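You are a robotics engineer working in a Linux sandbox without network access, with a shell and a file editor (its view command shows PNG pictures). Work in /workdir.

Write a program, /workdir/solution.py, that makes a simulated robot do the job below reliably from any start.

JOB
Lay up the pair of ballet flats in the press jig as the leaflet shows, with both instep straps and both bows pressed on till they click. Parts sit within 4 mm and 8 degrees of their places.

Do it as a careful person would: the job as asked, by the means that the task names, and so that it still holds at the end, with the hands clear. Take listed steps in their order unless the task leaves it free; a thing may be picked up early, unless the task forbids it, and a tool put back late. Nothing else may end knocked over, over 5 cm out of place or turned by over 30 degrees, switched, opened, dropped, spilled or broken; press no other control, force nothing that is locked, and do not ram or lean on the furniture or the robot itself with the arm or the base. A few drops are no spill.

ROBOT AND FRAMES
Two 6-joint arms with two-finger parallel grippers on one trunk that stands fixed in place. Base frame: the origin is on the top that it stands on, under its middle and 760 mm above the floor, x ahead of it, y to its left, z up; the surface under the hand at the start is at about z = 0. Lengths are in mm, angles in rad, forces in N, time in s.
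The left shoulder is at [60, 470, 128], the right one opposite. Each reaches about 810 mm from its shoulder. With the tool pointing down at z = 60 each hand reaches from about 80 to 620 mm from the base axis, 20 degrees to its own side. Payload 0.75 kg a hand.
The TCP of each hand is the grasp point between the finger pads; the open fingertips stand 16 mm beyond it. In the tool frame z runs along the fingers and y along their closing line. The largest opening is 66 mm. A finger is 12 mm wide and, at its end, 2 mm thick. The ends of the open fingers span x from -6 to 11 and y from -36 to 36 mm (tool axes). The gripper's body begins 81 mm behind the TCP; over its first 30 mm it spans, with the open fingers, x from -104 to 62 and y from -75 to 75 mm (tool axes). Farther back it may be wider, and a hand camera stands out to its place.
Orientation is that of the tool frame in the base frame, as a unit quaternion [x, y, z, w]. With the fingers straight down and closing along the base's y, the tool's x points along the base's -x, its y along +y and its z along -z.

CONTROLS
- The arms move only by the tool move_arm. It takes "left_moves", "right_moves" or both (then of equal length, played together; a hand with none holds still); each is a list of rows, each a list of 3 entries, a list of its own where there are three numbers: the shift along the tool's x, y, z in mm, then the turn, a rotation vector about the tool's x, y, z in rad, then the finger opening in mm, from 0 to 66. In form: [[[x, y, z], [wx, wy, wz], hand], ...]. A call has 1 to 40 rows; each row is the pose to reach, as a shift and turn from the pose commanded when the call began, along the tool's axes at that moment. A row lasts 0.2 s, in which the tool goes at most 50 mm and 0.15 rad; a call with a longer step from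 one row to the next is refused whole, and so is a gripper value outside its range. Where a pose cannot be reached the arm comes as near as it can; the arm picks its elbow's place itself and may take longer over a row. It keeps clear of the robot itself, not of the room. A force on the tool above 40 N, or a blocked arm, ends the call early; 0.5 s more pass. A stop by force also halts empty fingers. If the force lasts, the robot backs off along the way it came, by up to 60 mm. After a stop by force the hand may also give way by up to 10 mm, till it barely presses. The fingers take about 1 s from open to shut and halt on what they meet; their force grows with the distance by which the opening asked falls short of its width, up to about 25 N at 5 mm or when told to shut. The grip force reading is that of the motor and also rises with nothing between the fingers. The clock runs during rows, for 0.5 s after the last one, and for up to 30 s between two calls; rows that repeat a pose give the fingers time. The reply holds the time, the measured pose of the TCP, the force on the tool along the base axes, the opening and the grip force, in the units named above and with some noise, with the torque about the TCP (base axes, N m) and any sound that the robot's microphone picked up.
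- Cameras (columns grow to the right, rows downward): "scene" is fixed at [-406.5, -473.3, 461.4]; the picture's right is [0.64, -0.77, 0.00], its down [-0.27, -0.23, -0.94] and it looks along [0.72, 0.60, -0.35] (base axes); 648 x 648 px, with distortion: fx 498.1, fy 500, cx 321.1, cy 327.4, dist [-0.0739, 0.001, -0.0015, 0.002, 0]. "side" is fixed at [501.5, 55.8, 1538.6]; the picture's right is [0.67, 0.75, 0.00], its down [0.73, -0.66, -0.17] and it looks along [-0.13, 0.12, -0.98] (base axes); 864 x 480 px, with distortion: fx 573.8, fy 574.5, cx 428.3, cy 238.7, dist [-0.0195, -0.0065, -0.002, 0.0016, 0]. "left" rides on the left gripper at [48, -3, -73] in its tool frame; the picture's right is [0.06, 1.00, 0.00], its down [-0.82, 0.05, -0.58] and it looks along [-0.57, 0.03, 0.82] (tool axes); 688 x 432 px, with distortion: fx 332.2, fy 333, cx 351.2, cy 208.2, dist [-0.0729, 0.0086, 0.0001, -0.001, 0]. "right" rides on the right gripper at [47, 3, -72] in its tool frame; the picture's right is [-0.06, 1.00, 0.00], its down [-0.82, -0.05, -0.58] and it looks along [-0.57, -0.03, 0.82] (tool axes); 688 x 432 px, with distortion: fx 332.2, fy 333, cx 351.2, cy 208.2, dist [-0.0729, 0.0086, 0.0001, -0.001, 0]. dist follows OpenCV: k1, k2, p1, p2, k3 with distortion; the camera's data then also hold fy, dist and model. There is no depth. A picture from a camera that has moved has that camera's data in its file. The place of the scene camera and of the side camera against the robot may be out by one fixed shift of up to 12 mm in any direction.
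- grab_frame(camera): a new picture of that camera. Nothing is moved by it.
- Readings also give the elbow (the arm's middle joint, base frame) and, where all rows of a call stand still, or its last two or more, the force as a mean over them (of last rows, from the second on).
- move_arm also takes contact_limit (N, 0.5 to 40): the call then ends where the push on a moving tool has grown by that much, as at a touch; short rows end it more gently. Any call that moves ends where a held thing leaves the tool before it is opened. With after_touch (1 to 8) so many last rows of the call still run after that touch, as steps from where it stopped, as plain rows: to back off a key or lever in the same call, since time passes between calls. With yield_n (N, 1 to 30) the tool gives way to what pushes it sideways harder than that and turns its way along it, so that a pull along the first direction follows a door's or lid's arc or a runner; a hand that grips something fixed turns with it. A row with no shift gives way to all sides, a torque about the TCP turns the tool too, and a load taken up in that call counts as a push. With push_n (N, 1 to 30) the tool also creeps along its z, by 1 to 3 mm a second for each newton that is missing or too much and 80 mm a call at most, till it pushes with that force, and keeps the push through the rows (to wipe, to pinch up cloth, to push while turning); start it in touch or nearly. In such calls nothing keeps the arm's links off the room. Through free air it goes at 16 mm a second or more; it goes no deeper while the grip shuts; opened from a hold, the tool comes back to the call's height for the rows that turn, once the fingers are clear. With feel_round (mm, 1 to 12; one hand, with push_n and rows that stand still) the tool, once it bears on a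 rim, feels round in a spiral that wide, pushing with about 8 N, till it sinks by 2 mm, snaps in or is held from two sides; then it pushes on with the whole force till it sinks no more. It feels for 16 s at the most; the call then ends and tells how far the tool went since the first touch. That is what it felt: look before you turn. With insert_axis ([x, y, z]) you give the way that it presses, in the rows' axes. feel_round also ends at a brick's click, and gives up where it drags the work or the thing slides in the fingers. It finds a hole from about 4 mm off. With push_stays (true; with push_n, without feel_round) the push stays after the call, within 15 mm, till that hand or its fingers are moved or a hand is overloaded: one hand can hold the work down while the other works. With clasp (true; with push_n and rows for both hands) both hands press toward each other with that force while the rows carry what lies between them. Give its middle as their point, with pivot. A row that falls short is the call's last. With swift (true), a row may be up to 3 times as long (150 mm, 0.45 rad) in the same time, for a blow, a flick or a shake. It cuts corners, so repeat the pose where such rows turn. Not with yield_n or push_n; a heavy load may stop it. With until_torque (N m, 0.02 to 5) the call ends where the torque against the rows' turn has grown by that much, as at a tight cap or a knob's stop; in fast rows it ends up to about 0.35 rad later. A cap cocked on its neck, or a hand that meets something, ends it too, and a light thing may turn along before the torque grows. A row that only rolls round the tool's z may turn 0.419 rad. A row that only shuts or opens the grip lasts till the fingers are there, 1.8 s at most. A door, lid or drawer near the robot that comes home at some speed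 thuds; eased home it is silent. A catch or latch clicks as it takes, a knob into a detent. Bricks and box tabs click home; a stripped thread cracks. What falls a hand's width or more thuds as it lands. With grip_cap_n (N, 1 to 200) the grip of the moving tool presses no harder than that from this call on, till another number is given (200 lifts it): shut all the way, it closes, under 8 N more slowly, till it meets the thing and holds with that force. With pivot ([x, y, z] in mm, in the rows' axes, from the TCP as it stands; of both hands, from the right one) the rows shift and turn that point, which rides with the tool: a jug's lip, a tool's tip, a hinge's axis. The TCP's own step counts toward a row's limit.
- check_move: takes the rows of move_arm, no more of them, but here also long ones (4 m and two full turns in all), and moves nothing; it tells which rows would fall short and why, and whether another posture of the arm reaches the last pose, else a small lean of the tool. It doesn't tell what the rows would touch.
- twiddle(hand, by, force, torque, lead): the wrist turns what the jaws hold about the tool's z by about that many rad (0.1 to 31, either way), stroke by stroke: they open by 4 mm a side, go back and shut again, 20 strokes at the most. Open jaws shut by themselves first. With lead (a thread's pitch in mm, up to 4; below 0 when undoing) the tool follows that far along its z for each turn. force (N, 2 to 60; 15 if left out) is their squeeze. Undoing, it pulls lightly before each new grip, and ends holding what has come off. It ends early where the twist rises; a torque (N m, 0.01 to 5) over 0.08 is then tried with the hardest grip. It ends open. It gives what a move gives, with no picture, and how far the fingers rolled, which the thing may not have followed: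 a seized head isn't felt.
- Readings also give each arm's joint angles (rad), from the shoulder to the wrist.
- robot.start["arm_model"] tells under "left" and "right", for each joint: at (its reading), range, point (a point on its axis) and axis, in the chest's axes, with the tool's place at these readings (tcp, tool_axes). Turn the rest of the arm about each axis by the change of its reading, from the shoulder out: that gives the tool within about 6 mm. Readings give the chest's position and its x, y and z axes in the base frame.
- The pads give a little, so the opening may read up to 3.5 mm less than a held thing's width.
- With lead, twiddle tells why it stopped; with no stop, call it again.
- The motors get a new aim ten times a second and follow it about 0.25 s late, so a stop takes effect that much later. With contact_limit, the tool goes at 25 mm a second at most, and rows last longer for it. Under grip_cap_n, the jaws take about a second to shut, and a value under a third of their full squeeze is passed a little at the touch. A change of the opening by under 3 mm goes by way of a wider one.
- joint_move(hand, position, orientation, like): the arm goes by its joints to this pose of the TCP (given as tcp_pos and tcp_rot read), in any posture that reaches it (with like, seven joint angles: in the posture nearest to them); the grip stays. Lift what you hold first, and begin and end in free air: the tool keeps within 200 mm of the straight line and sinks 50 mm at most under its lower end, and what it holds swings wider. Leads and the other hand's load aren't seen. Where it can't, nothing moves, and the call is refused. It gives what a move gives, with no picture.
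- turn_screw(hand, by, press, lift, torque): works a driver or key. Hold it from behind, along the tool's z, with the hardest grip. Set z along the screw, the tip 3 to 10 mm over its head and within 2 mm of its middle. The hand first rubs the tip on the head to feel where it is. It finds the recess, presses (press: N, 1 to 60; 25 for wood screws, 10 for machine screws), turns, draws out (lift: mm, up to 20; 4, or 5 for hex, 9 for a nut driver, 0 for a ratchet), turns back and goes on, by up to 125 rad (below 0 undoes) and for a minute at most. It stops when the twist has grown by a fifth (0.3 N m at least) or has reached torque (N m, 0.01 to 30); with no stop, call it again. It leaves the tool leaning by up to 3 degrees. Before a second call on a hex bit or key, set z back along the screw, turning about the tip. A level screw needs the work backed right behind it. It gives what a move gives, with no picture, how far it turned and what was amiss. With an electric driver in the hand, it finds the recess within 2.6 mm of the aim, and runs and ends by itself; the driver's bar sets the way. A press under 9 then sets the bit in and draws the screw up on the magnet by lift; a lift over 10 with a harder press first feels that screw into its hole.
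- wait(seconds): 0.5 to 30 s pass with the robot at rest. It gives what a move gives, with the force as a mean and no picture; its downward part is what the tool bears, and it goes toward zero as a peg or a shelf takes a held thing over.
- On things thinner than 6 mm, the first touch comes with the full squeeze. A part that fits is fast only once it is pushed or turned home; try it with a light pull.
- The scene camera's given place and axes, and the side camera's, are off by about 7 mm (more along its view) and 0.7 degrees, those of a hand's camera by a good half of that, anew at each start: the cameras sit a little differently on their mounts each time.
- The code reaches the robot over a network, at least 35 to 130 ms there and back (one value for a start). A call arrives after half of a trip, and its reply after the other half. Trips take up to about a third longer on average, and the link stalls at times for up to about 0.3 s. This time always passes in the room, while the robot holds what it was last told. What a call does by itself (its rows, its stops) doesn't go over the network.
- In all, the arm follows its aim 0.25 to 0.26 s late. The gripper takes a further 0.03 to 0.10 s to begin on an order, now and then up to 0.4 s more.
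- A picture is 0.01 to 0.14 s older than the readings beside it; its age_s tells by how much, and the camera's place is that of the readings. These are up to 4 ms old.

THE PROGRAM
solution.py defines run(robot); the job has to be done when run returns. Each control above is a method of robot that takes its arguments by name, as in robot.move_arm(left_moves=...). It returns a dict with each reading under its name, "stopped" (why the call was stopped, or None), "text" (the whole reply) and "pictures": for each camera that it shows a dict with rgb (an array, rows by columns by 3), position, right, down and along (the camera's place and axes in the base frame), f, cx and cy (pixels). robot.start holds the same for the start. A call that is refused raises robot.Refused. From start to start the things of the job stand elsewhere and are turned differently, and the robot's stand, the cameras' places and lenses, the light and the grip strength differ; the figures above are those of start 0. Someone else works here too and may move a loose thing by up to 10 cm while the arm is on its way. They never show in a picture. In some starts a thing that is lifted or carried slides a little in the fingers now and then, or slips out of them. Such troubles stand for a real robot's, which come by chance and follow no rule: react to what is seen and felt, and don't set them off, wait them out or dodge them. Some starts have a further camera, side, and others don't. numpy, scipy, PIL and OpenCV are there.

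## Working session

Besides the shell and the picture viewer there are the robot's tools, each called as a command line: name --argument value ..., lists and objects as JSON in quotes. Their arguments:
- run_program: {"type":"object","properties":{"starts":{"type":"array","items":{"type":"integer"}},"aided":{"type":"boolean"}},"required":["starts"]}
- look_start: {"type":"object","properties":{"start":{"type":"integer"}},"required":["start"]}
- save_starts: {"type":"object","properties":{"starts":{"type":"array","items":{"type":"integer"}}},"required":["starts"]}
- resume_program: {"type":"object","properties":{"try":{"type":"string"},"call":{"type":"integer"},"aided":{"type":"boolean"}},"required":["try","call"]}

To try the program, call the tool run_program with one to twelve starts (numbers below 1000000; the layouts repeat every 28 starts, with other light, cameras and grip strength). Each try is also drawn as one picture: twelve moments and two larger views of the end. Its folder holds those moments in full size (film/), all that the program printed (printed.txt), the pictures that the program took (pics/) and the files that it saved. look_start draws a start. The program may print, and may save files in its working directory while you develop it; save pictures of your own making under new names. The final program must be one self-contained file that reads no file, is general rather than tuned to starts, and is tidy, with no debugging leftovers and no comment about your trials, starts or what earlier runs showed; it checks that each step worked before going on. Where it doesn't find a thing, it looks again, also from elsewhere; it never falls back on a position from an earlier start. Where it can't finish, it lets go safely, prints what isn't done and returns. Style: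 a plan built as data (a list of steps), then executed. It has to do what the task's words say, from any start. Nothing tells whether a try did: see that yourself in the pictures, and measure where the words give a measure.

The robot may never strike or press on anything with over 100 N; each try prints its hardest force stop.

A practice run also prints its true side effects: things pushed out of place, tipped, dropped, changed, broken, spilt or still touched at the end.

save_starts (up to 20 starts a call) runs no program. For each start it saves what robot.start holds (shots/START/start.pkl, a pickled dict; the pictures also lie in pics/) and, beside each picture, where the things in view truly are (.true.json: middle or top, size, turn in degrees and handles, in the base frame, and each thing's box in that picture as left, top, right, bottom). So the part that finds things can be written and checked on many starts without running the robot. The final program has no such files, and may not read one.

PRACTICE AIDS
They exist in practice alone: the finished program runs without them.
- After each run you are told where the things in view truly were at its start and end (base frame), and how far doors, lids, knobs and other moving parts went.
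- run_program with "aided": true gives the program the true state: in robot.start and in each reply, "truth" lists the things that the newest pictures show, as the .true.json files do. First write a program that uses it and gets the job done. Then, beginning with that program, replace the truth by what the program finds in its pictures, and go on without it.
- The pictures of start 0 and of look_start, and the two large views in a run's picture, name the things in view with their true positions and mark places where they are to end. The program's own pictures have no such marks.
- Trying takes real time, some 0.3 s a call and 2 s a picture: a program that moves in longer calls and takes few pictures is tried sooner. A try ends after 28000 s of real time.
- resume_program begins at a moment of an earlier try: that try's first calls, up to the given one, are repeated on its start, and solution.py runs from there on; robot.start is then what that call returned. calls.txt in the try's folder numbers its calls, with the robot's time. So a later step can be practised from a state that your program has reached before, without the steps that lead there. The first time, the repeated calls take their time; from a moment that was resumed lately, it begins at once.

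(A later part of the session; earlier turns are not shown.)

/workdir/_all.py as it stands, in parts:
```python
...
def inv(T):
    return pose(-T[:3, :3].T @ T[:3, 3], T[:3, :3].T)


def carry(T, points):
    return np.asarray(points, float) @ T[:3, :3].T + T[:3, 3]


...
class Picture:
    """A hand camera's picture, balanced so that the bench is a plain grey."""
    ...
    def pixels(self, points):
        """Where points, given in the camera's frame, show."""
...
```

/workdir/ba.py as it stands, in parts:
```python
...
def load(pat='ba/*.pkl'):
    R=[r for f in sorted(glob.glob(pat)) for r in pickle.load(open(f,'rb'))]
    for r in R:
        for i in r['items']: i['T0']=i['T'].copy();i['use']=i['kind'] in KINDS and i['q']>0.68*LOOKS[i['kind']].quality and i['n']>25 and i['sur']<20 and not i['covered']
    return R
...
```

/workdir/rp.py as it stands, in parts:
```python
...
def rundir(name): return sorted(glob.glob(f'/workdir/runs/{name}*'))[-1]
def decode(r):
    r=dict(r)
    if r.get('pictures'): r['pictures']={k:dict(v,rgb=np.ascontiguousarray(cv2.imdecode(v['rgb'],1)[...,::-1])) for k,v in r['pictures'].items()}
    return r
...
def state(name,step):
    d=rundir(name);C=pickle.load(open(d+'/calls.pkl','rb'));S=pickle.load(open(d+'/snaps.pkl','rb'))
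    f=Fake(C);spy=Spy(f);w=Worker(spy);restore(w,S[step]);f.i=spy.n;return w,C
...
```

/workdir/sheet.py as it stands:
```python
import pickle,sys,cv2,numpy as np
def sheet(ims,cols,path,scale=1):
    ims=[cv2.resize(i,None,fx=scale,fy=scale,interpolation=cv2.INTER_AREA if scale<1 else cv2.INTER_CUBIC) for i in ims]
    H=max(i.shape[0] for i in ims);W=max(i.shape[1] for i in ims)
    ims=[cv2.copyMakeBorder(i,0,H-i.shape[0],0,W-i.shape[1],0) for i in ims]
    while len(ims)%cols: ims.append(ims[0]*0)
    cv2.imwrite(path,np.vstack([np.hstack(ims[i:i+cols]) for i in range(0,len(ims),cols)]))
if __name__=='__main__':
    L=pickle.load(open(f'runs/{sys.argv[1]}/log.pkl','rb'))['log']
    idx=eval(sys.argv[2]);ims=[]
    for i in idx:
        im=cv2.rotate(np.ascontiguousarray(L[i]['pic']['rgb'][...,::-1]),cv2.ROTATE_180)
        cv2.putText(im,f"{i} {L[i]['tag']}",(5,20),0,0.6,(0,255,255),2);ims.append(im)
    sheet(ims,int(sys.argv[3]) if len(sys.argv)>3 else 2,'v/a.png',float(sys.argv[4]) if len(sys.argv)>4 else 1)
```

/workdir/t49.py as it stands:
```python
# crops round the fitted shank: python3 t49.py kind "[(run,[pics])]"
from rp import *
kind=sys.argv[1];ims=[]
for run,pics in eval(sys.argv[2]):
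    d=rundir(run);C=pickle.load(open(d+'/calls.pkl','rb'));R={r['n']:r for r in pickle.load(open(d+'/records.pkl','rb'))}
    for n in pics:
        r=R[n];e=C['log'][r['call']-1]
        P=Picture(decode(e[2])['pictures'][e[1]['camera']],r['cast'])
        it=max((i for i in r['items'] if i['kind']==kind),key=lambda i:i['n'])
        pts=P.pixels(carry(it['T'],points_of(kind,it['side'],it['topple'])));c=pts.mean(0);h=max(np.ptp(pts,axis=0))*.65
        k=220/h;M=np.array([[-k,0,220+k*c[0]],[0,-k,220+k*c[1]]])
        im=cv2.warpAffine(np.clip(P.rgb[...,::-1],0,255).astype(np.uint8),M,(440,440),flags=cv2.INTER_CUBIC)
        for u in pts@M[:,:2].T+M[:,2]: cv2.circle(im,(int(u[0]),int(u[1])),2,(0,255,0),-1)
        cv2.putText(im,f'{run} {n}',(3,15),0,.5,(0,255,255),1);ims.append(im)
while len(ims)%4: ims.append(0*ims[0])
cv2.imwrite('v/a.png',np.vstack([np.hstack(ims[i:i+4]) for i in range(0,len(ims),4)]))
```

run_program --starts '[84,89,90,91,92]' --aided true

```text
start 84: the program ran to its end; ended at 2845 s after 2168 calls; force stops 1, the hardest at 40 N; side effects: none; picture: runs/037_start84/film.png
truly, at the start (base frame, mm): low heel middle [551.0, 501.0, 7.0], turned -50.0 degrees; left cup sole middle [294.0, 385.0, 7.0], turned -98.0 degrees; steel shank middle [382.0, 634.0, 17.0], turned -101.0 degrees; forefoot cushion middle [311.0, 648.0, 17.0], turned -101.0 degrees; left insole middle [304.0, 568.0, 17.0], turned -101.0 degrees; gel heel pad middle [250.0, 659.0, 18.0], turned -101.0 degrees; left pink upper middle [87.0, 245.0, 22.0], turned 167.0 degrees; low heel middle [318.0, -318.0, 7.0], turned 100.0 degrees; right cup sole middle [300.0, -53.0, 7.0], turned -89.0 degrees; steel shank middle [240.0, -230.0, 17.0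], turned -90.0 degrees; forefoot cushion middle [313.0, -230.0, 17.0], turned -90.0 degrees; right insole middle [295.0, -150.0, 17.0], turned -90.0 degrees; gel heel pad middle [375.0, -230.0, 18.0], turned -90.0 degrees; right pink upper middle [287.0, 38.0, 22.0], turned -85.0 degrees; instep strap middle [471.0, 765.0, 15.0], turned 164.0 degrees; white bow middle [515.0, 594.0, 5.0], turned -63.0 degrees
truly, at the end (base frame, mm): low heel middle [248.0, 252.0, 17.0], turned -89.0 degrees; left cup sole middle [319.0, 251.0, 25.0], turned -90.0 degrees; steel shank middle [299.0, 251.0, 23.0], turned 90.0 degrees; forefoot cushion middle [311.0, 648.0, 17.0], turned -101.0 degrees; left insole middle [304.0, 568.0, 17.0], turned -101.0 degrees; gel heel pad middle [250.0, 659.0, 18.0], turned -101.0 degrees; left pink upper middle [87.0, 245.0, 22.0], turned 167.0 degrees; low heel middle [248.0, 148.0, 17.0], turned -90.0 degrees; right cup sole middle [319.0, 148.0, 25.0], turned -90.0 degrees; steel shank middle [50.0, -242.0, 2.0], turned -90.0 degrees; forefoot cushion middle [313.0, -230.0, 17.0], turned -90.0 degrees; right insole middle [295.0, -150.0, 17.0], turned -90.0 degrees; gel heel pad middle [375.0, -230.0, 18.0], turned -90.0 degrees; right pink upper middle [287.0, 38.0, 22.0], turned -85.0 degrees; instep strap middle [471.0, 765.0, 15.0], turned 164.0 degrees; white bow middle [515.0, 594.0, 5.0], turned -63.0 degrees

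start 89: the program ran to its end; ended at 1961 s after 1650 calls; force stops 1, the hardest at 49 N; side effects: none; picture: runs/037_start89/film.png
truly, at the start (base frame, mm): low heel middle [602.0, 676.0, 7.0], turned 172.0 degrees; left cup sole middle [61.0, 674.0, 7.0], turned -7.0 degrees; steel shank middle [367.0, 633.0, 17.0], turned -96.0 degrees; forefoot cushion middle [294.0, 641.0, 17.0], turned -96.0 degrees; left insole middle [294.0, 560.0, 17.0], turned -96.0 degrees; gel heel pad middle [233.0, 647.0, 18.0], turned -96.0 degrees; left pink upper middle [325.0, 448.0, 22.0], turned -89.0 degrees; low heel middle [102.0, -193.0, 7.0], turned 159.0 degrees; right cup sole middle [238.0, -69.0, 7.0], turned -88.0 degrees; steel shank middle [248.0, -267.0, 17.0], turned -102.0 degrees; forefoot cushion middle [320.0, -282.0, 17.0], turned -102.0 degrees; right insole middle [318.0, -200.0, 17.0], turned -102.0 degrees; gel heel pad middle [381.0, -295.0, 18.0], turned -102.0 degrees; right pink upper middle [126.0, 144.0, 22.0], turned 11.0 degrees; instep strap middle [531.0, 540.0, 15.0], turned 63.0 degrees; white bow middle [434.0, 520.0, 5.0], turned -87.0 degrees
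truly, at the end (base frame, mm): low heel middle [248.0, 252.0, 17.0], turned -89.0 degrees; left cup sole middle [319.0, 252.0, 25.0], turned -90.0 degrees; steel shank middle [300.0, 252.0, 23.0], turned -90.0 degrees; forefoot cushion middle [294.0, 641.0, 17.0], turned -96.0 degrees; left insole middle [294.0, 560.0, 17.0], turned -96.0 degrees; gel heel pad middle [233.0, 647.0, 18.0], turned -96.0 degrees; left pink upper middle [325.0, 448.0, 22.0], turned -89.0 degrees; low heel middle [248.0, 148.0, 17.0], turned -90.0 degrees; right cup sole middle [319.0, 148.0, 25.0], turned -89.0 degrees; steel shank middle [300.0, 149.0, 23.0], turned -89.0 degrees; forefoot cushion middle [320.0, -282.0, 17.0], turned -102.0 degrees; right insole middle [319.0, -200.0, 17.0], turned -102.0 degrees; gel heel pad middle [380.0, -294.0, 18.0], turned -102.0 degrees; right pink upper middle [126.0, 144.0, 22.0], turned 11.0 degrees; instep strap middle [531.0, 540.0, 15.0], turned 63.0 degrees; white bow middle [434.0, 520.0, 5.0], turned -87.0 degrees

start 90: the program ran to its end; ended at 1410 s after 1169 calls; force stops 1, the hardest at 40 N; side effects: none; picture: runs/037_start90/film.png
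truly, at the start (base frame, mm): low heel middle [447.0, 181.0, 7.0], turned -105.0 degrees; left cup sole middle [300.0, 252.0, 7.0], turned -92.0 degrees; steel shank middle [375.0, 431.0, 17.0], turned -86.0 degrees; forefoot cushion middle [302.0, 426.0, 17.0], turned -86.0 degrees; left insole middle [316.0, 347.0, 17.0], turned -86.0 degrees; gel heel pad middle [241.0, 421.0, 18.0], turned -86.0 degrees; left pink upper middle [303.0, 167.0, 22.0], turned -89.0 degrees; low heel middle [134.0, -308.0, 7.0], turned 0.0 degrees; right cup sole middle [300.0, -253.0, 7.0], turned -89.0 degrees; steel shank middle [256.0, -441.0, 17.0], turned -83.0 degrees; forefoot cushion middle [329.0, -432.0, 17.0], turned -83.0 degrees; right insole middle [301.0, -355.0, 17.0], turned -83.0 degrees; gel heel pad middle [390.0, -425.0, 18.0], turned -83.0 degrees; right pink upper middle [250.0, -155.0, 22.0], turned -94.0 degrees; instep strap middle [38.0, 323.0, 15.0], turned -157.0 degrees; white bow middle [487.0, 290.0, 5.0], turned -108.0 degrees
truly, at the end (base frame, mm): low heel middle [248.0, 52.0, 17.0], turned -90.0 degrees; left cup sole middle [319.0, 52.0, 25.0], turned -90.0 degrees; steel shank middle [300.0, 52.0, 23.0], turned -91.0 degrees; forefoot cushion middle [302.0, 426.0, 17.0], turned -86.0 degrees; left insole middle [316.0, 347.0, 17.0], turned -86.0 degrees; gel heel pad middle [241.0, 421.0, 18.0], turned -86.0 degrees; left pink upper middle [303.0, 167.0, 22.0], turned -89.0 degrees; low heel middle [248.0, -52.0, 17.0], turned -89.0 degrees; right cup sole middle [319.0, -52.0, 25.0], turned -90.0 degrees; steel shank middle [300.0, -52.0, 23.0], turned -90.0 degrees; forefoot cushion middle [329.0, -432.0, 17.0], turned -83.0 degrees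; right insole middle [301.0, -355.0, 17.0], turned -83.0 degrees; gel heel pad middle [390.0, -425.0, 18.0], turned -83.0 degrees; right pink upper middle [250.0, -155.0, 22.0], turned -94.0 degrees; instep strap middle [38.0, 323.0, 15.0], turned -157.0 degrees; white bow middle [487.0, 290.0, 5.0], turned -108.0 degrees

start 91: the program ran to its end; ended at 605 s after 560 calls; force stops 0; side effects: none; picture: runs/037_start91/film.png
truly, at the start (base frame, mm): low heel middle [420.0, 263.0, 7.0], turned 47.0 degrees; left cup sole middle [236.0, 212.0, 7.0], turned -101.0 degrees; steel shank middle [385.0, 457.0, 17.0], turned -92.0 degrees; forefoot cushion middle [313.0, 459.0, 17.0], turned -92.0 degrees; left insole middle [318.0, 379.0, 17.0], turned -92.0 degrees; gel heel pad middle [251.0, 460.0, 18.0], turned -92.0 degrees; left pink upper middle [134.0, 20.0, 22.0], turned -173.0 degrees; low heel middle [376.0, -161.0, 7.0], turned -35.0 degrees; right cup sole middle [326.0, -266.0, 7.0], turned -91.0 degrees; steel shank middle [262.0, -470.0, 17.0], turned -79.0 degrees; forefoot cushion middle [334.0, -456.0, 17.0], turned -79.0 degrees; right insole middle [301.0, -381.0, 17.0], turned -79.0 degrees; gel heel pad middle [395.0, -444.0, 18.0], turned -79.0 degrees; right pink upper middle [104.0, -237.0, 22.0], turned -172.0 degrees; instep strap middle [443.0, 171.0, 15.0], turned -35.0 degrees; white bow middle [476.0, 392.0, 5.0], turned -95.0 degrees
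truly, at the end (base frame, mm): low heel middle [248.0, 51.0, 17.0], turned -90.0 degrees; left cup sole middle [319.0, 52.0, 25.0], turned -90.0 degrees; steel shank middle [301.0, 52.0, 23.0], turned -90.0 degrees; forefoot cushion middle [313.0, 459.0, 17.0], turned -92.0 degrees; left insole middle [318.0, 379.0, 17.0], turned -92.0 degrees; gel heel pad middle [251.0, 460.0, 18.0], turned -92.0 degrees; left pink upper middle [134.0, 20.0, 22.0], turned -173.0 degrees; low heel middle [248.0, -52.0, 17.0], turned -90.0 degrees; right cup sole middle [319.0, -52.0, 25.0], turned -90.0 degrees; steel shank middle [300.0, -52.0, 23.0], turned -90.0 degrees; forefoot cushion middle [334.0, -456.0, 17.0], turned -79.0 degrees; right insole middle [301.0, -381.0, 17.0], turned -79.0 degrees; gel heel pad middle [395.0, -444.0, 18.0], turned -79.0 degrees; right pink upper middle [104.0, -237.0, 22.0], turned -172.0 degrees; instep strap middle [443.0, 171.0, 15.0], turned -35.0 degrees; white bow middle [476.0, 392.0, 5.0], turned -95.0 degrees

start 92: the program ran to its end; ended at 1394 s after 1202 calls; force stops 3, the hardest at 50 N; side effects: none; picture: runs/037_start92/film.png
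truly, at the start (base frame, mm): low heel middle [462.0, 458.0, 7.0], turned -18.0 degrees; left cup sole middle [143.0, 278.0, 7.0], turned 180.0 degrees; steel shank middle [363.0, 532.0, 17.0], turned -94.0 degrees; forefoot cushion middle [290.0, 537.0, 17.0], turned -94.0 degrees; left insole middle [292.0, 457.0, 17.0], turned -94.0 degrees; gel heel pad middle [228.0, 542.0, 18.0], turned -94.0 degrees; left pink upper middle [301.0, 284.0, 22.0], turned -86.0 degrees; low heel middle [503.0, -202.0, 7.0], turned 174.0 degrees; right cup sole middle [348.0, -160.0, 7.0], turned -94.0 degrees; steel shank middle [236.0, -340.0, 17.0], turned -93.0 degrees; forefoot cushion middle [309.0, -343.0, 17.0], turned -93.0 degrees; right insole middle [295.0, -263.0, 17.0], turned -93.0 degrees; gel heel pad middle [371.0, -346.0, 18.0], turned -93.0 degrees; right pink upper middle [22.0, -179.0, 22.0], turned 158.0 degrees; instep strap middle [536.0, 454.0, 15.0], turned -30.0 degrees; white bow middle [459.0, 532.0, 5.0], turned -86.0 degrees
truly, at the end (base frame, mm): low heel middle [248.0, 152.0, 17.0], turned -89.0 degrees; left cup sole middle [319.0, 152.0, 25.0], turned -90.0 degrees; steel shank middle [300.0, 152.0, 23.0], turned 90.0 degrees; forefoot cushion middle [290.0, 537.0, 17.0], turned -94.0 degrees; left insole middle [292.0, 457.0, 17.0], turned -94.0 degrees; gel heel pad middle [228.0, 542.0, 18.0], turned -94.0 degrees; left pink upper middle [302.0, 287.0, 22.0], turned -88.0 degrees; low heel middle [248.0, 48.0, 17.0], turned -89.0 degrees; right cup sole middle [319.0, 48.0, 25.0], turned -90.0 degrees; steel shank middle [300.0, 48.0, 23.0], turned -90.0 degrees; forefoot cushion middle [309.0, -343.0, 17.0], turned -93.0 degrees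; right insole middle [295.0, -262.0, 17.0], turned -93.0 degrees; gel heel pad middle [371.0, -346.0, 18.0], turned -93.0 degrees; right pink upper middle [22.0, -179.0, 22.0], turned 158.0 degrees; instep strap middle [536.0, 454.0, 15.0], turned -30.0 degrees; white bow middle [459.0, 532.0, 5.0], turned -86.0 degrees
```

```bash
cd /workdir; for s in 84 89 90 92; do echo "=== $s"; grep -E "^STEP|^lay|RELAY|SEARCH|sits|NOT DONE|!!" runs/037_start$s/log.txt | grep -v "^lay.*a move was stopped"| sed 's/the force on the tool passed its limit//; s/(the readings.*//' | cut -c1-150 | awk '/STEP shank/{f=1} f' | head -44; done
```

```text
=== 84
STEP shank 1 call 306 real 278 cpu 48
   RELAY shank+1 top(0, 180) [379.4 634.5  14.7] yaw 169 lean 0 q0.88
   SEARCH shank 4 views cpu 3: shank+1 top() [286.7 412.7   1.7] yaw -142 lean 0 q0.82 TRUE [290.0, 412.0, 2.0] 217.0 tilt 180
lay left shank: the shank lies upside down
   RELAY shank+1 top(0, 180) [286.2 412.9   1.5] yaw 38 lean 0 q0.76
   SEARCH shank 4 views cpu 3: shank+1 top() [285.3 457.6   1.3] yaw 104 lean 0 q0.92 TRUE [290.0, 456.0, 2.0] 103.0 tilt 0
   !! 424 joint_move ['stopped (left hand):  at 40 N 
   RELAY shank+1 top() [284.9 458.9  -2.6] yaw 104 lean 4 q0.92
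   sits shank True 2 0.7 -0.1 TRUE [299.0, 251.0, 23.0] 180.0 tilt 0
STEP shank -1 call 491 real 399 cpu 62
   RELAY shank+1 top(0, 180) [ 239.5 -227.9   14.5] yaw 0 lean 0 q0.91
   SEARCH shank 151 views cpu 130: shank+1 top() [  50.2 -240.2    1.6] yaw -0 lean 0 q0.69 TRUE [50.0, -242.0, 2.0] 0.0 tilt 180
   RELAY shank+1 top() [  50.2 -240.2    1.6] yaw -0 lean 0 q0.69
lay right shank: the shank is not where it was
   SEARCH shank 139 views cpu 114: TRUE [50.0, -242.0, 2.0] 0.0 tilt 180
lay right shank: no shank is to be seen
   SEARCH shank 136 views cpu 160: shank+1 top() [408.3 101.2   7.1] yaw 0 lean 30 q0.69 TRUE [299.0, 251.0, 23.0] 180.0 tilt 0
lay right shank: the fingers shut to 0 mm on the shank
   RELAY shank+1 top() [412.1 101.4   6.7] yaw 0 lean 29 q0.69
lay right shank: the shank is not where it was
STEP withdraw: 0 call 2167 real 1948 cpu 475
NOT DONE lay right shank
=== 89
STEP shank 1 call 262 real 233 cpu 38
   RELAY shank+1 top(0, 180) [365.5 632.4  14.7] yaw 174 lean 0 q0.97
   SEARCH shank 4 views cpu 3: shank+1 top() [267.8  14.    1.5] yaw -141 lean 0 q0.86 TRUE [268.0, 15.0, 2.0] 218.0 tilt 180
lay left shank: the shank lies upside down
   RELAY shank+1 top(0, 180) [268.3  14.1   1.5] yaw 38 lean 0 q0.62
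   SEARCH shank 4 views cpu 3: shank+1 top() [  89.7 -240.2    1.4] yaw 0 lean 0 q0.73 TRUE [91.0, -238.0, 2.0] 180.0 tilt 0
   RELAY shank+1 top() [  89.7 -240.2    1.4] yaw 0 lean 0 q0.73
   !! 391 joint_move ['stopped (right hand):  at 49 N 
   RELAY shank+1 top() [  91.1 -241.3   -1.6] yaw 1 lean 2 q0.73
   sits shank True 2 0.5 0.2 TRUE [300.0, 252.0, 23.0] 0.0 tilt 0
STEP shank -1 call 471 real 372 cpu 55
   RELAY shank+1 top(0, 180) [ 249.7 -268.7   15.1] yaw 169 lean 0 q0.83
   SEARCH shank 136 views cpu 121: shank+1 top() [  51.5 -240.     1.5] yaw -180 lean 0 q0.66 TRUE [47.0, -238.0, 2.0] 180.0 tilt 180
   RELAY shank+1 top() [  51.5 -240.     1.5] yaw -180 lean 0 q0.66
lay right shank: the shank is not where it was
   SEARCH shank 130 views cpu 104: shank+1 top() [  52.5 -240.1    1.4] yaw -180 lean 0 q0.66 TRUE [47.0, -238.0, 2.0] 180.0 tilt 180
   RELAY shank+1 top() [  52.5 -240.1    1.4] yaw -180 lean 0 q0.66
lay right shank: the shank lies upside down
   RELAY shank+1 top(0, 180) [  52.6 -238.8    1.5] yaw -1 lean 0 q0.78
   SEARCH shank 4 views cpu 3: shank+1 top() [  51.2 -241.     1.1] yaw 180 lean 0 q0.85 TRUE [46.0, -239.0, 2.0] 180.0 tilt 0
   RELAY shank+1 top() [  51.2 -241.     1.1] yaw 180 lean 0 q0.85
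   sits shank True 3 0.6 0.3 TRUE [300.0, 149.0, 23.0] 1.0 tilt 0
STEP withdraw: 0 call 1649 real 1371 cpu 293
=== 90
STEP shank 1 call 254 real 225 cpu 35
   RELAY shank+1 top(0, 180) [377.1 427.4  14.7] yaw 4 lean 0 q0.89
   SEARCH shank 4 views cpu 3: shank+1 top() [114.3 247.6   2. ] yaw 39 lean 0 q0.80 TRUE [112.0, 251.0, 2.0] 38.0 tilt 180
lay left shank: the shank is not where it was
   SEARCH shank 4 views cpu 3: shank+1 top() [114.2 246.3   1.5] yaw 38 lean 0 q0.75 TRUE [112.0, 251.0, 2.0] 38.0 tilt 180
lay left shank: the shank lies upside down
   RELAY shank+1 top(0, 180) [112.8 247.1   1.5] yaw -141 lean 0 q0.71
   SEARCH shank 4 views cpu 4: shank+1 top() [114.5 249.4   1.5] yaw 38 lean 0 q0.89 TRUE [113.0, 252.0, 2.0] 218.0 tilt 0
   sits shank True 3 1.3 1.4 TRUE [300.0, 52.0, 23.0] -1.0 tilt 0
STEP shank -1 call 414 real 340 cpu 51
   RELAY shank+1 top(0, 180) [ 256.8 -443.3   14.7] yaw 7 lean 0 q0.95
   SEARCH shank 172 views cpu 149: shank+1 top() [  50.4 -238.8    1.7] yaw 0 lean 0 q0.65 TRUE [49.0, -238.0, 2.0] 0.0 tilt 180
lay right shank: the shank lies upside down
   RELAY shank+1 top(0, 180) [  48.9 -239.     1.5] yaw 180 lean 0 q0.91
   SEARCH shank 4 views cpu 3: shank+1 top() [  51.  -240.7    1.4] yaw -180 lean 0 q0.89 TRUE [51.0, -239.0, 2.0] 180.0 tilt 0
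   !! 1140 move_arm ['stopped in row 1 (right hand):  at 40 N 
   sits shank True 3 0.6 -0.3 TRUE [300.0, -52.0, 23.0] 0.0 tilt 0
STEP withdraw: 0 call 1168 real 985 cpu 209
=== 92
STEP shank 1 call 244 real 219 cpu 37
   RELAY shank+1 top(0, 180) [357.8 528.9  14.8] yaw -4 lean 0 q0.95
   SEARCH shank 4 views cpu 3: shank+1 top() [ 51.1 239.8   1.7] yaw 180 lean 0 q0.87 TRUE [55.0, 243.0, 2.0] 0.0 tilt 180
lay left shank: the shank lies upside down
   RELAY shank+1 top(0, 180) [ 50.2 239.5   1.5] yaw -0 lean 0 q0.94
   SEARCH shank 4 views cpu 3: shank+1 top() [ 51.1 240.5   1.1] yaw 180 lean 0 q0.90 TRUE [55.0, 243.0, 2.0] 0.0 tilt 0
   sits shank True 4 1.3 0.3 TRUE [300.0, 152.0, 23.0] 180.0 tilt 0
STEP shank -1 call 381 real 315 cpu 49
   RELAY shank+1 top(0, 180) [ 234.9 -341.2   14.6] yaw -3 lean 0 q0.96
   SEARCH shank 4 views cpu 3: shank+1 top() [ 286.3 -458.5    2. ] yaw -76 lean 0 q0.91 TRUE [286.0, -457.0, 2.0] -77.0 tilt 180
lay right shank: the shank lies upside down
   RELAY shank+1 top(0, 180) [ 286.1 -457.7    1.5] yaw 103 lean 0 q0.71
   SEARCH shank 4 views cpu 2: shank+1 top() [ 286.1 -462.8    1.3] yaw -76 lean 0 q0.92 TRUE [286.0, -462.0, 2.0] 104.0 tilt 0
   !! 506 move_arm ['stopped in row 1 (right hand):  at 50 N 
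lay right shank: the fingers shut to 24 mm on the shank
   RELAY shank+1 top() [ 286.4 -462.6   -3.4] yaw -77 lean 3 q0.92
   !! 551 move_arm ['stopped in row 1 (right hand):  at 40 N 
lay right shank: the shank does not show in the fingers
   SEARCH shank 75 views cpu 62: shank+1 top() [ 290.1 -456.7    1.2] yaw 103 lean 0 q0.93 TRUE [291.0, -456.0, 2.0] -77.0 tilt 0
   !! 863 move_arm ['stopped in row 1 (right hand):  at 40 N 
lay right shank: the shank does not show in the fingers
   SEARCH shank 71 views cpu 63: shank+1 top() [ 291.2 -458.3    1.4] yaw 103 lean 0 q0.91 TRUE [292.0, -456.0, 2.0] -77.0 tilt 0
   sits shank True 3 1.0 0.1 TRUE [300.0, 48.0, 23.0] 0.0 tilt 0
STEP withdraw: 0 call 1201 real 944 cpu 189
```

```bash
cd /workdir && for p in "84 424" "89 391" "90 1140" "92 506" "92 551" "92 863"; do set -- $p; echo "=== $p"; grep -B9 -A3 "!! $2 " runs/037_start$1/log.txt | sed 's/the force on the tool passed its limit//; s/(the readings.*//' | cut -c1-170 | grep -v strays; done
```

```text
=== 84 424
   pic82 c412 look_closely<looks_round jig:0.78/106/1/1 sole:0.87/116/0/0 sole:0.73/41/0/0 upper:0.79/40/0/0
   SEARCH shank 4 views cpu 3: shank+1 top() [285.3 457.6   1.3] yaw 104 lean 0 q0.92 TRUE [290.0, 456.0, 2.0] 103.0 tilt 0
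     hold left cost 0.9 [0.0, 0.0, 0.4, 1.0, 0.0, 11.4, 12.0] lean 0
   pic83 c415 make_out<reach_for tray:0.91/115/0/0 insole:0.98/188/1/1 cushion:0.95/64/0/0 gel:0.99/42/0/0 shank:0.89/95/8/51
     c418 approach off [-1.3 -1.  -0.7] yaw -0.4 trim [-2  1 -1  4  0 -4] F2
   pic84 c419 make_out<reach_for insole:0.98/165/1/1 tray:0.95/80/0/0 cushion:0.85/23/0/0 shank:0.85/142/4/4
     c420 open 23 -> 23.1 moved [-0.4  0.1 -0.4] F2
     c423 approach off [0.5 0.2 0. ] yaw -2.2 trim [-2  2 -2  3  0 -5] F3
   !! 424 joint_move ['stopped (left hand):  at 40 N 
     c424 l lower  tip [285.2 458.8  -1. ] off [0.3 0.  5. ] dq [ -1 -15  -7  -1  23  -5] F7 w23.3
lay left shank: a move was stopped (stopped (left hand):  at 40 N 
     c426 l rise   tip [286.2 458.1  34.7] off [ 1.1 -0.7  0.6] dq [ 3  0 -2  0 -1  3] F-4 w23.1
=== 89 391
   pic71 c379 look_closely<looks_round 
   SEARCH shank 4 views cpu 3: shank+1 top() [  89.7 -240.2    1.4] yaw 0 lean 0 q0.73 TRUE [91.0, -238.0, 2.0] 180.0 tilt 0
   RELAY shank+1 top() [  89.7 -240.2    1.4] yaw 0 lean 0 q0.73
     hold right cost 0.8 [0.0, 0.0, 0.3, 1.0, 0.0, 11.4, 12.0] lean 0
   pic72 c382 make_out<reach_for shank:0.72/96/7/37
     c385 approach off [ 0.1 -0.4  0.4] yaw 4.4 trim [ 2 -2  0 -2 -3  0] F4
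   pic73 c386 make_out<reach_for shank:0.61/142/6/6
     c387 open 23 -> 23.4 moved [ 0.2 -0.6 -1.1] F3
     c390 approach off [0.4 0.4 0. ] yaw 1.4 trim [ 2 -1 -1 -3 -2  0] F4
   !! 391 joint_move ['stopped (right hand):  at 49 N 
     c391 r lower  tip [  91.8 -241.1    1.4] off [0.6 0.3 6.4] dq [  2 -18 -10  -5  31   8] F8 w23.4
lay left shank: a move was stopped (stopped (right hand):  at 49 N 
     c393 r rise   tip [  91.9 -241.2   36.4] off [ 0.1 -0.2 -0. ] dq [-1  1 -1  1  2  7] F-7 w23.4
=== 90 1140
   SEARCH shank 4 views cpu 3: shank+1 top() [  51.  -240.7    1.4] yaw -180 lean 0 q0.89 TRUE [51.0, -239.0, 2.0] 180.0 tilt 0
     hold right cost 3.8 [0.0, 0.0, 0.3, 1.0, 0.0, 11.4, 12.0] lean 0
   pic273 c1129 make_out<reach_for shank:0.75/105/0/0
     c1132 approach off [-0.8 -1.  -1.1] yaw 1.8 trim [-1  2  0  3 -2 -4] F2
   pic274 c1133 make_out<reach_for shank:0.71/165/6/6
     c1134 open 23 -> 23.6 moved [ 0.  -0.2 -0.2] F2
     c1137 approach off [ 0.3  0.1 -0.1] yaw -5.8 trim [ 1  3 -1  0 -2  4] F3
     c1138 r lower  tip [  50.6 -239.5   -0.1] off [-0.4  1.   1.8] dq [ -2  -5  -3   6   4 -11] F4 w23.6
     c1139 r lower  tip [  50.7 -239.6   -1. ] off [-0.4  1.   2.7] dq [ 3 -9 -3 -3  7  3] F16 w24.1
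   !! 1140 move_arm ['stopped in row 1 (right hand):  at 40 N 
     c1140 open 0 -> 10.6 moved [-0.2 -2.1 -0.2] F2
     c1142 r rise   tip [  51.1 -242.1   38.5] off [ 0.5 -0.4 -0.3] dq [-2 -2  3  0 -3 -7] F-5 w10.6
   pic275 c1145 look_with_load<bring_near jig:0.93/73/0/0 upper:0.84/272/3/3 sole:0.93/60/1/1 sole:0.91/104/1/1 shank:0.00/0/6/6 shank*:0.95/118/8/8
=== 92 506
   pic97 c493 look_closely<looks_round 
   SEARCH shank 4 views cpu 2: shank+1 top() [ 286.1 -462.8    1.3] yaw -76 lean 0 q0.92 TRUE [286.0, -462.0, 2.0] 104.0 tilt 0
     hold right cost 4.7 [0.0, 0.0, 0.4, 1.0, 0.0, 11.4, 12.0] lean 0
   pic98 c496 make_out<reach_for tray:0.99/109/0/0 insole:0.88/216/9/9 cushion:0.93/77/2/2 shank:0.93/92/11/59
     c499 approach off [-1.  -0.5 -0.2] yaw 2.8 trim [-1  0 -1  0 -1 -2] F3
   pic99 c500 make_out<reach_for tray:1.00/100/0/0 cushion:0.95/102/1/1 shank:0.93/135/5/5
     c501 open 23 -> 23.2 moved [-0.2  0.1 -0.7] F0
     c504 approach off [ 0.1 -0.2  0.1] yaw -0.2 trim [-2 -1  0  0 -2 -4] F4
     c505 r lower  tip [ 288.1 -462.5   -0.8] off [1.6 0.1 6. ] dq [  0 -20  -8   1  20  -1] F38 w24.9
   !! 506 move_arm ['stopped in row 1 (right hand):  at 50 N 
     c506 open 0 -> 23.7 moved [1.1 0.4 0.5] F-0
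     c507 open 30 -> 29.5 moved [-1.5 -0.4  0.1] F-1
lay right shank: the fingers shut to 24 mm on the shank
=== 92 551
     c537 open 21 -> 21.6 moved [-0.2 -0.1 -0.3] F2
     c539 r rise   tip [ 290.7 -458.7   38.1] off [ 0.6  0.7 -0.2] dq [-1  3 -3  3 -2 -1] F-6 w21.6
     c540 open 66 -> 66.1 moved [-0.3  0.4  2.4] F-3
     hold right cost 9.1 [0.0, 0.0, -0.2, 1.0, 0.0, 11.4, 12.0] lean 26
   pic105 c544 make_out<reach_for tray:0.98/111/0/0 jig:0.71/68/0/0 insole:0.88/173/7/7 sole:0.76/53/2/2 sole:0.85/41/0/0 shank:0.83/93/7/15
     c547 approach off [ 0.4 -0.4 -0.2] yaw -0.2 trim [-2 -1  0  0 -4  0] F4
   pic106 c548 make_out<reach_for tray:0.95/117/1/1 insole:0.86/188/8/8 jig:0.79/71/0/0 sole:0.83/41/1/1 sole:0.73/42/0/0 shank:0.89/117/3/3
     c549 open 23 -> 23.4 moved [-0.3  0.5 -0.5] F3
     c550 r lower  tip [ 290.8 -456.7    1.3] off [ 1.1 -0.3  4.5] dq [ -1 -12  -6  -4  15  14] F22 w24.2
   !! 551 move_arm ['stopped in row 1 (right hand):  at 40 N 
     c551 open 0 -> 10.3 moved [-1.5 -0.2  0.4] F4
     c553 r rise   tip [ 289.9 -457.5   41. ] off [ 0.7 -0.7 -0.8] dq [ 0  7 -4 -3  1 -5] F-6 w11.9
lay right shank: the shank does not show in the fingers
=== 92 863
   pic182 c853 look_closely<looks_round 
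   SEARCH shank 75 views cpu 62: shank+1 top() [ 290.1 -456.7    1.2] yaw 103 lean 0 q0.93 TRUE [291.0, -456.0, 2.0] -77.0 tilt 0
     hold right cost 9.3 [0.0, 0.0, 0.0, 1.0, 0.0, 11.4, 12.0] lean 26
   pic183 c856 make_out<reach_for tray:0.99/113/0/0 insole:0.87/177/5/5 jig:0.85/70/1/1 sole:0.82/52/1/1 sole:0.77/41/0/0 shank:0.82/96/4/18
     c859 approach off [ 1.  -0.9  0.2] yaw -1.8 trim [-3 -1 -1  0 -3  0] F3
   pic184 c860 make_out<reach_for tray:0.96/118/0/0 insole:0.82/194/7/7 jig:0.82/75/1/1 sole:0.84/41/1/1 sole:0.73/43/0/0 shank:0.87/120/3/3
     c861 open 23 -> 23.2 moved [-0.9  1.2 -1. ] F1
     c862 r lower  tip [ 291.3 -456.5    1.5] off [ 1.  -0.6  4.7] dq [ -4 -14  -4  -1  15  11] F25 w24.0
   !! 863 move_arm ['stopped in row 1 (right hand):  at 40 N 
     c863 open 0 -> 13.0 moved [-1.3  0.1  0.4] F4
     c865 r rise   tip [ 289.8 -456.9   41.5] off [-0.1 -0.5 -0.5] dq [ 1  4 -3 -5  2 -3] F-5 w13.5
lay right shank: the shank does not show in the fingers
```

```bash
cd /workdir && python3 t49.py shank "[('037_start84',[83,84]),('037_start89',[72,73]),('037_start92',[98,99,105,106])]"; grep -h -A6 "SEARCH shank" runs/029*/log.txt runs/030*/log.txt runs/02[0-8]*/log.txt | grep "make_out" | grep -o "shank:[0-9./]*" | tr '\n' ' '
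```

```text
(no output)
```

View /workdir/v/a.png

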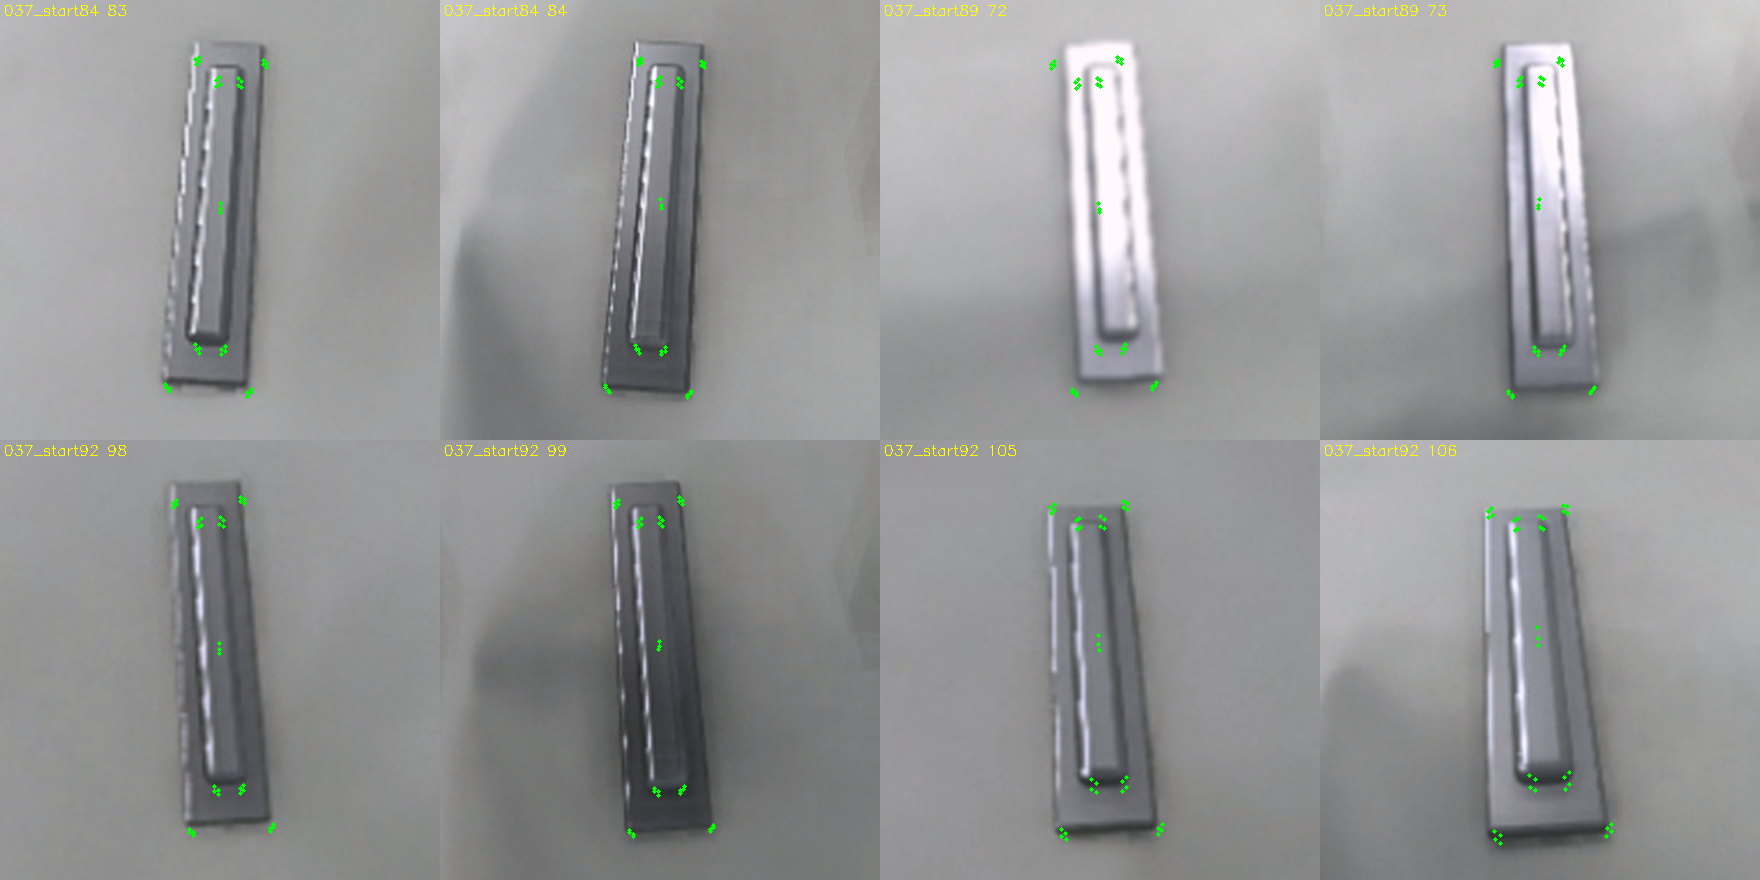

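```bash
cd /workdir && awk '/STEP shank -1/{f=1} f' runs/037_start84/log.txt | grep -A8 "LOST shank" | cut -c1-210 | head -34; grep -n "SEARCH shank 151" -A6 runs/037_start84/log.txt | cut -c1-200
```

```text
   LOST shank [  72. -240.   27.]
     strays 1 shank+1 top() [  49.6 -247.5   13.6] yaw 9 lean 24 q0.65; shank+1 top(35, 0) [ 320.6 -253.6    3.7] yaw -179 lean 8 q0.61; shank+1 top() [122.4 256.3  16.9] yaw 87 lean 7 q0.50; shank+1 top() [ -4
   pic102 c529 search<search jig:0.75/86/2/2 tray:0.89/117/7/7 sole:0.73/140/2/2 upper:0.64/106/2/2 sole:0.69/100/2/2
   pic103 c532 look_closely<looks_round insole:0.88/156/6/6 tray:0.97/57/0/0
   pic104 c535 look_closely<looks_round 
     strays 3 shank+1 top() [  38.6 -241.8    3.3] yaw -0 lean 4 q0.68; shank+1 top() [  51.1 -240.8    2.8] yaw -180 lean 6 q0.68; shank+1 top(35, 0) [  48.8 -234.8    6.8] yaw 179 lean 31 q0.65; shank+1 top()
   pic105 c538 look_closely<looks_round tray:0.95/132/0/0 insole:0.90/167/3/3 cushion:0.85/48/0/0 gel:0.94/16/0/0
   pic106 c541 look_closely<looks_round tray:0.98/13/0/0 cushion:0.98/128/1/1 insole:0.96/45/9/9 gel:0.91/65/0/0 strap:0.94/72/1/1
   pic107 c544 look_closely<looks_round tray:0.97/122/0/0 insole:0.97/151/1/23 cushion:0.74/110/1/1 upper:0.77/126/2/2 gel:0.98/65/1/1
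--
   LOST shank [  50. -240.    0.]
lay right shank: the shank is not where it was
   pic253 c1062 make_out<reach_for shank:0.57/103/3/3
     c1064 r rise   tip [  72.4 -240.9   96.3] off [-0.4  0.2  0.4] dq [-1 -1  0  3  0  0] F-5 w66.1
     strays 1 shank+1 top() [ 46.2 -29.4   6.6] yaw -141 lean 7 q0.53; shank+1 top() [39.7 56.8  3.5] yaw -82 lean 4 q0.49; shank+1 top(0, 35) [ 299.4 -257.2   19.7] yaw 14 lean 10 q0.44; shank+1 top(35, 0) [11
   pic254 c1067 search<search jig:0.77/62/0/0 tray:0.82/128/8/8 upper:0.65/110/4/4 sole:0.74/93/1/1 cushion:0.96/65/1/1
   pic255 c1070 look_closely<looks_round 
   pic256 c1074 look_closely<looks_round upper:0.71/158/2/2 upper:0.64/64/1/1 jig:0.64/45/0/0
     strays 3 shank+1 top() [ 51.7 -24.3  12.8] yaw 76 lean 23 q0.23; shank+1 top(0, 35) [ 23.7 -12.2  21.8] yaw 69 lean 5 q0.00; shank+1 top() [ 61.1 -11.1   3.5] yaw -75 lean 0 q0.00; shank+1 top() [43.1 -7.7
--
   LOST shank [411.  99.   2.]
lay right shank: the shank is not where it was
   pic532 c2165 make_out<reach_for sole:0.77/72/1/1 shank:0.56/79/7/7
     c2167 l rise   tip [408.9  75.4  45.2] off [-0.6 -0.2  0.2] dq [ 1  3 -5  0  6 -2] F0 w65.6
STEP withdraw: 0 call 2167 real 1948 cpu 475
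NOT DONE lay right shank
END call 2168 real 1949 cpu 476
508:   SEARCH shank 151 views cpu 130: shank+1 top() [  50.2 -240.2    1.6] yaw -0 lean 0 q0.69 TRUE [50.0, -242.0, 2.0] 0.0 tilt 180
509-   RELAY shank+1 top() [  50.2 -240.2    1.6] yaw -0 lean 0 q0.69
510-     hold right cost 0.7 [0.0, 0.0, 0.1, 1.0, 0.0, 11.4, 12.0] lean 0
511-   LOST shank [  50. -240.    0.]
512-lay right shank: the shank is not where it was
513-   pic253 c1062 make_out<reach_for shank:0.57/103/3/3
514-     c1064 r rise   tip [  72.4 -240.9   96.3] off [-0.4  0.2  0.4] dq [-1 -1  0  3  0  0] F-5 w66.1
```

```bash
cd /workdir && cat raw.py | head -20; cat > t54.py <<'E'
# crops round a point of the bench: t54.py "[(run,[pics],(x,y,z))]"
from rp import *
ims=[]
for run,pics,p in eval(sys.argv[1]):
    d=rundir(run);C=pickle.load(open(d+'/calls.pkl','rb'));R={r['n']:r for r in pickle.load(open(d+'/records.pkl','rb'))}
    for n in pics:
        r=R[n];e=C['log'][r['call']-1]
        P=Picture(decode(e[2])['pictures'][e[1]['camera']],r['cast'])
        q=carry(inv(r['camera']),np.array([p],float));c=P.pixels(q)[0];h=45*P.focal/q[0,2]
        k=150/h;M=np.array([[-k,0,150+k*c[0]],[0,-k,150+k*c[1]]])
        im=cv2.warpAffine(np.clip(P.rgb[...,::-1],0,255).astype(np.uint8),M,(300,300),flags=cv2.INTER_CUBIC)
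        cv2.putText(im,f'{run[-7:]} {n}',(3,15),0,.5,(0,255,255),1);ims.append(im)
while len(ims)%5: ims.append(0*ims[0])
cv2.imwrite('v/a.png',np.vstack([np.hstack(ims[i:i+5]) for i in range(0,len(ims),5)]))
E
python3 t54.py "[('037_start84',[102,103,104,105,253,254],(50,-240,2)),('037_start90',[96,97,98,99],(50,-239,2))]"; grep -A5 "LOST shank \[  72" runs/037_start90/log.txt | cut -c1-100 | head
```

```text
# raw.py run "[(pic,(x0,y0,x1,y1)),...]" cols k
import sys,pickle,glob,cv2,numpy as np
from sheet import sheet
def pics(run):
    C=pickle.load(open(sorted(glob.glob('runs/'+run+'*'))[-1]+'/calls.pkl','rb'));out={};n=0
    for e in C['log']:
        if e and e[0]=='grab_frame' and not isinstance(e[2],str): n+=1;out[n]=list(e[2]['pictures'].values())[0]['rgb']
    return out
if __name__=='__main__':
    ims=[];cache={}
    for run,n,b in eval(sys.argv[1]):
        if run not in cache: cache[run]=pics(run)
        im=cv2.imdecode(cache[run][n],1)[::-1,::-1]
        if b: im=im[b[1]:b[3],b[0]:b[2]]
        k=float(sys.argv[3])/im.shape[1]
        im=cv2.resize(((im/255.)**.65*255).astype(np.uint8),None,fx=k,fy=k,interpolation=cv2.INTER_CUBIC);cv2.putText(im,f'{run[-2:]}:{n}',(5,20),0,.6,(0,255,255),2);ims.append(im)
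    H=max(i.shape[0] for i in ims);ims=[np.pad(i,((0,H-i.shape[0]),(0,0),(0,0))) for i in ims]
    sheet(ims,int(sys.argv[2]),'v/a.png',1)
   LOST shank [  72. -240.   27.]
     strays 1 shank+1 top() [-75.6 402.    9.3] yaw -178 lean 2 q0.73; shank+1 top(0, 35) [ 179.6 -1
   pic91 c449 search<search jig:0.83/58/1/1 upper:0.82/147/1/1 insole:0.94/100/1/1 sole:0.89/71/2/2 
   REFUSED 455 joint_move it found no way there; nothing moved
   REFUSED 459 joint_move it found no way there; nothing moved
   pic92 c462 look_closely<looks_round strap:0.95/57/0/0
--
   LOST shank [  72. -240.   27.]
     strays 1 shank+1 top() [  51.3 -240.4    0.9] yaw 2 lean 10 q0.95; shank+1 top(35, 0) [ 190.2 -
   pic269 c1117 search<search jig:0.83/59/2/2 upper:0.81/149/1/1 insole:0.94/99/1/1 sole:0.88/72/2/2
```

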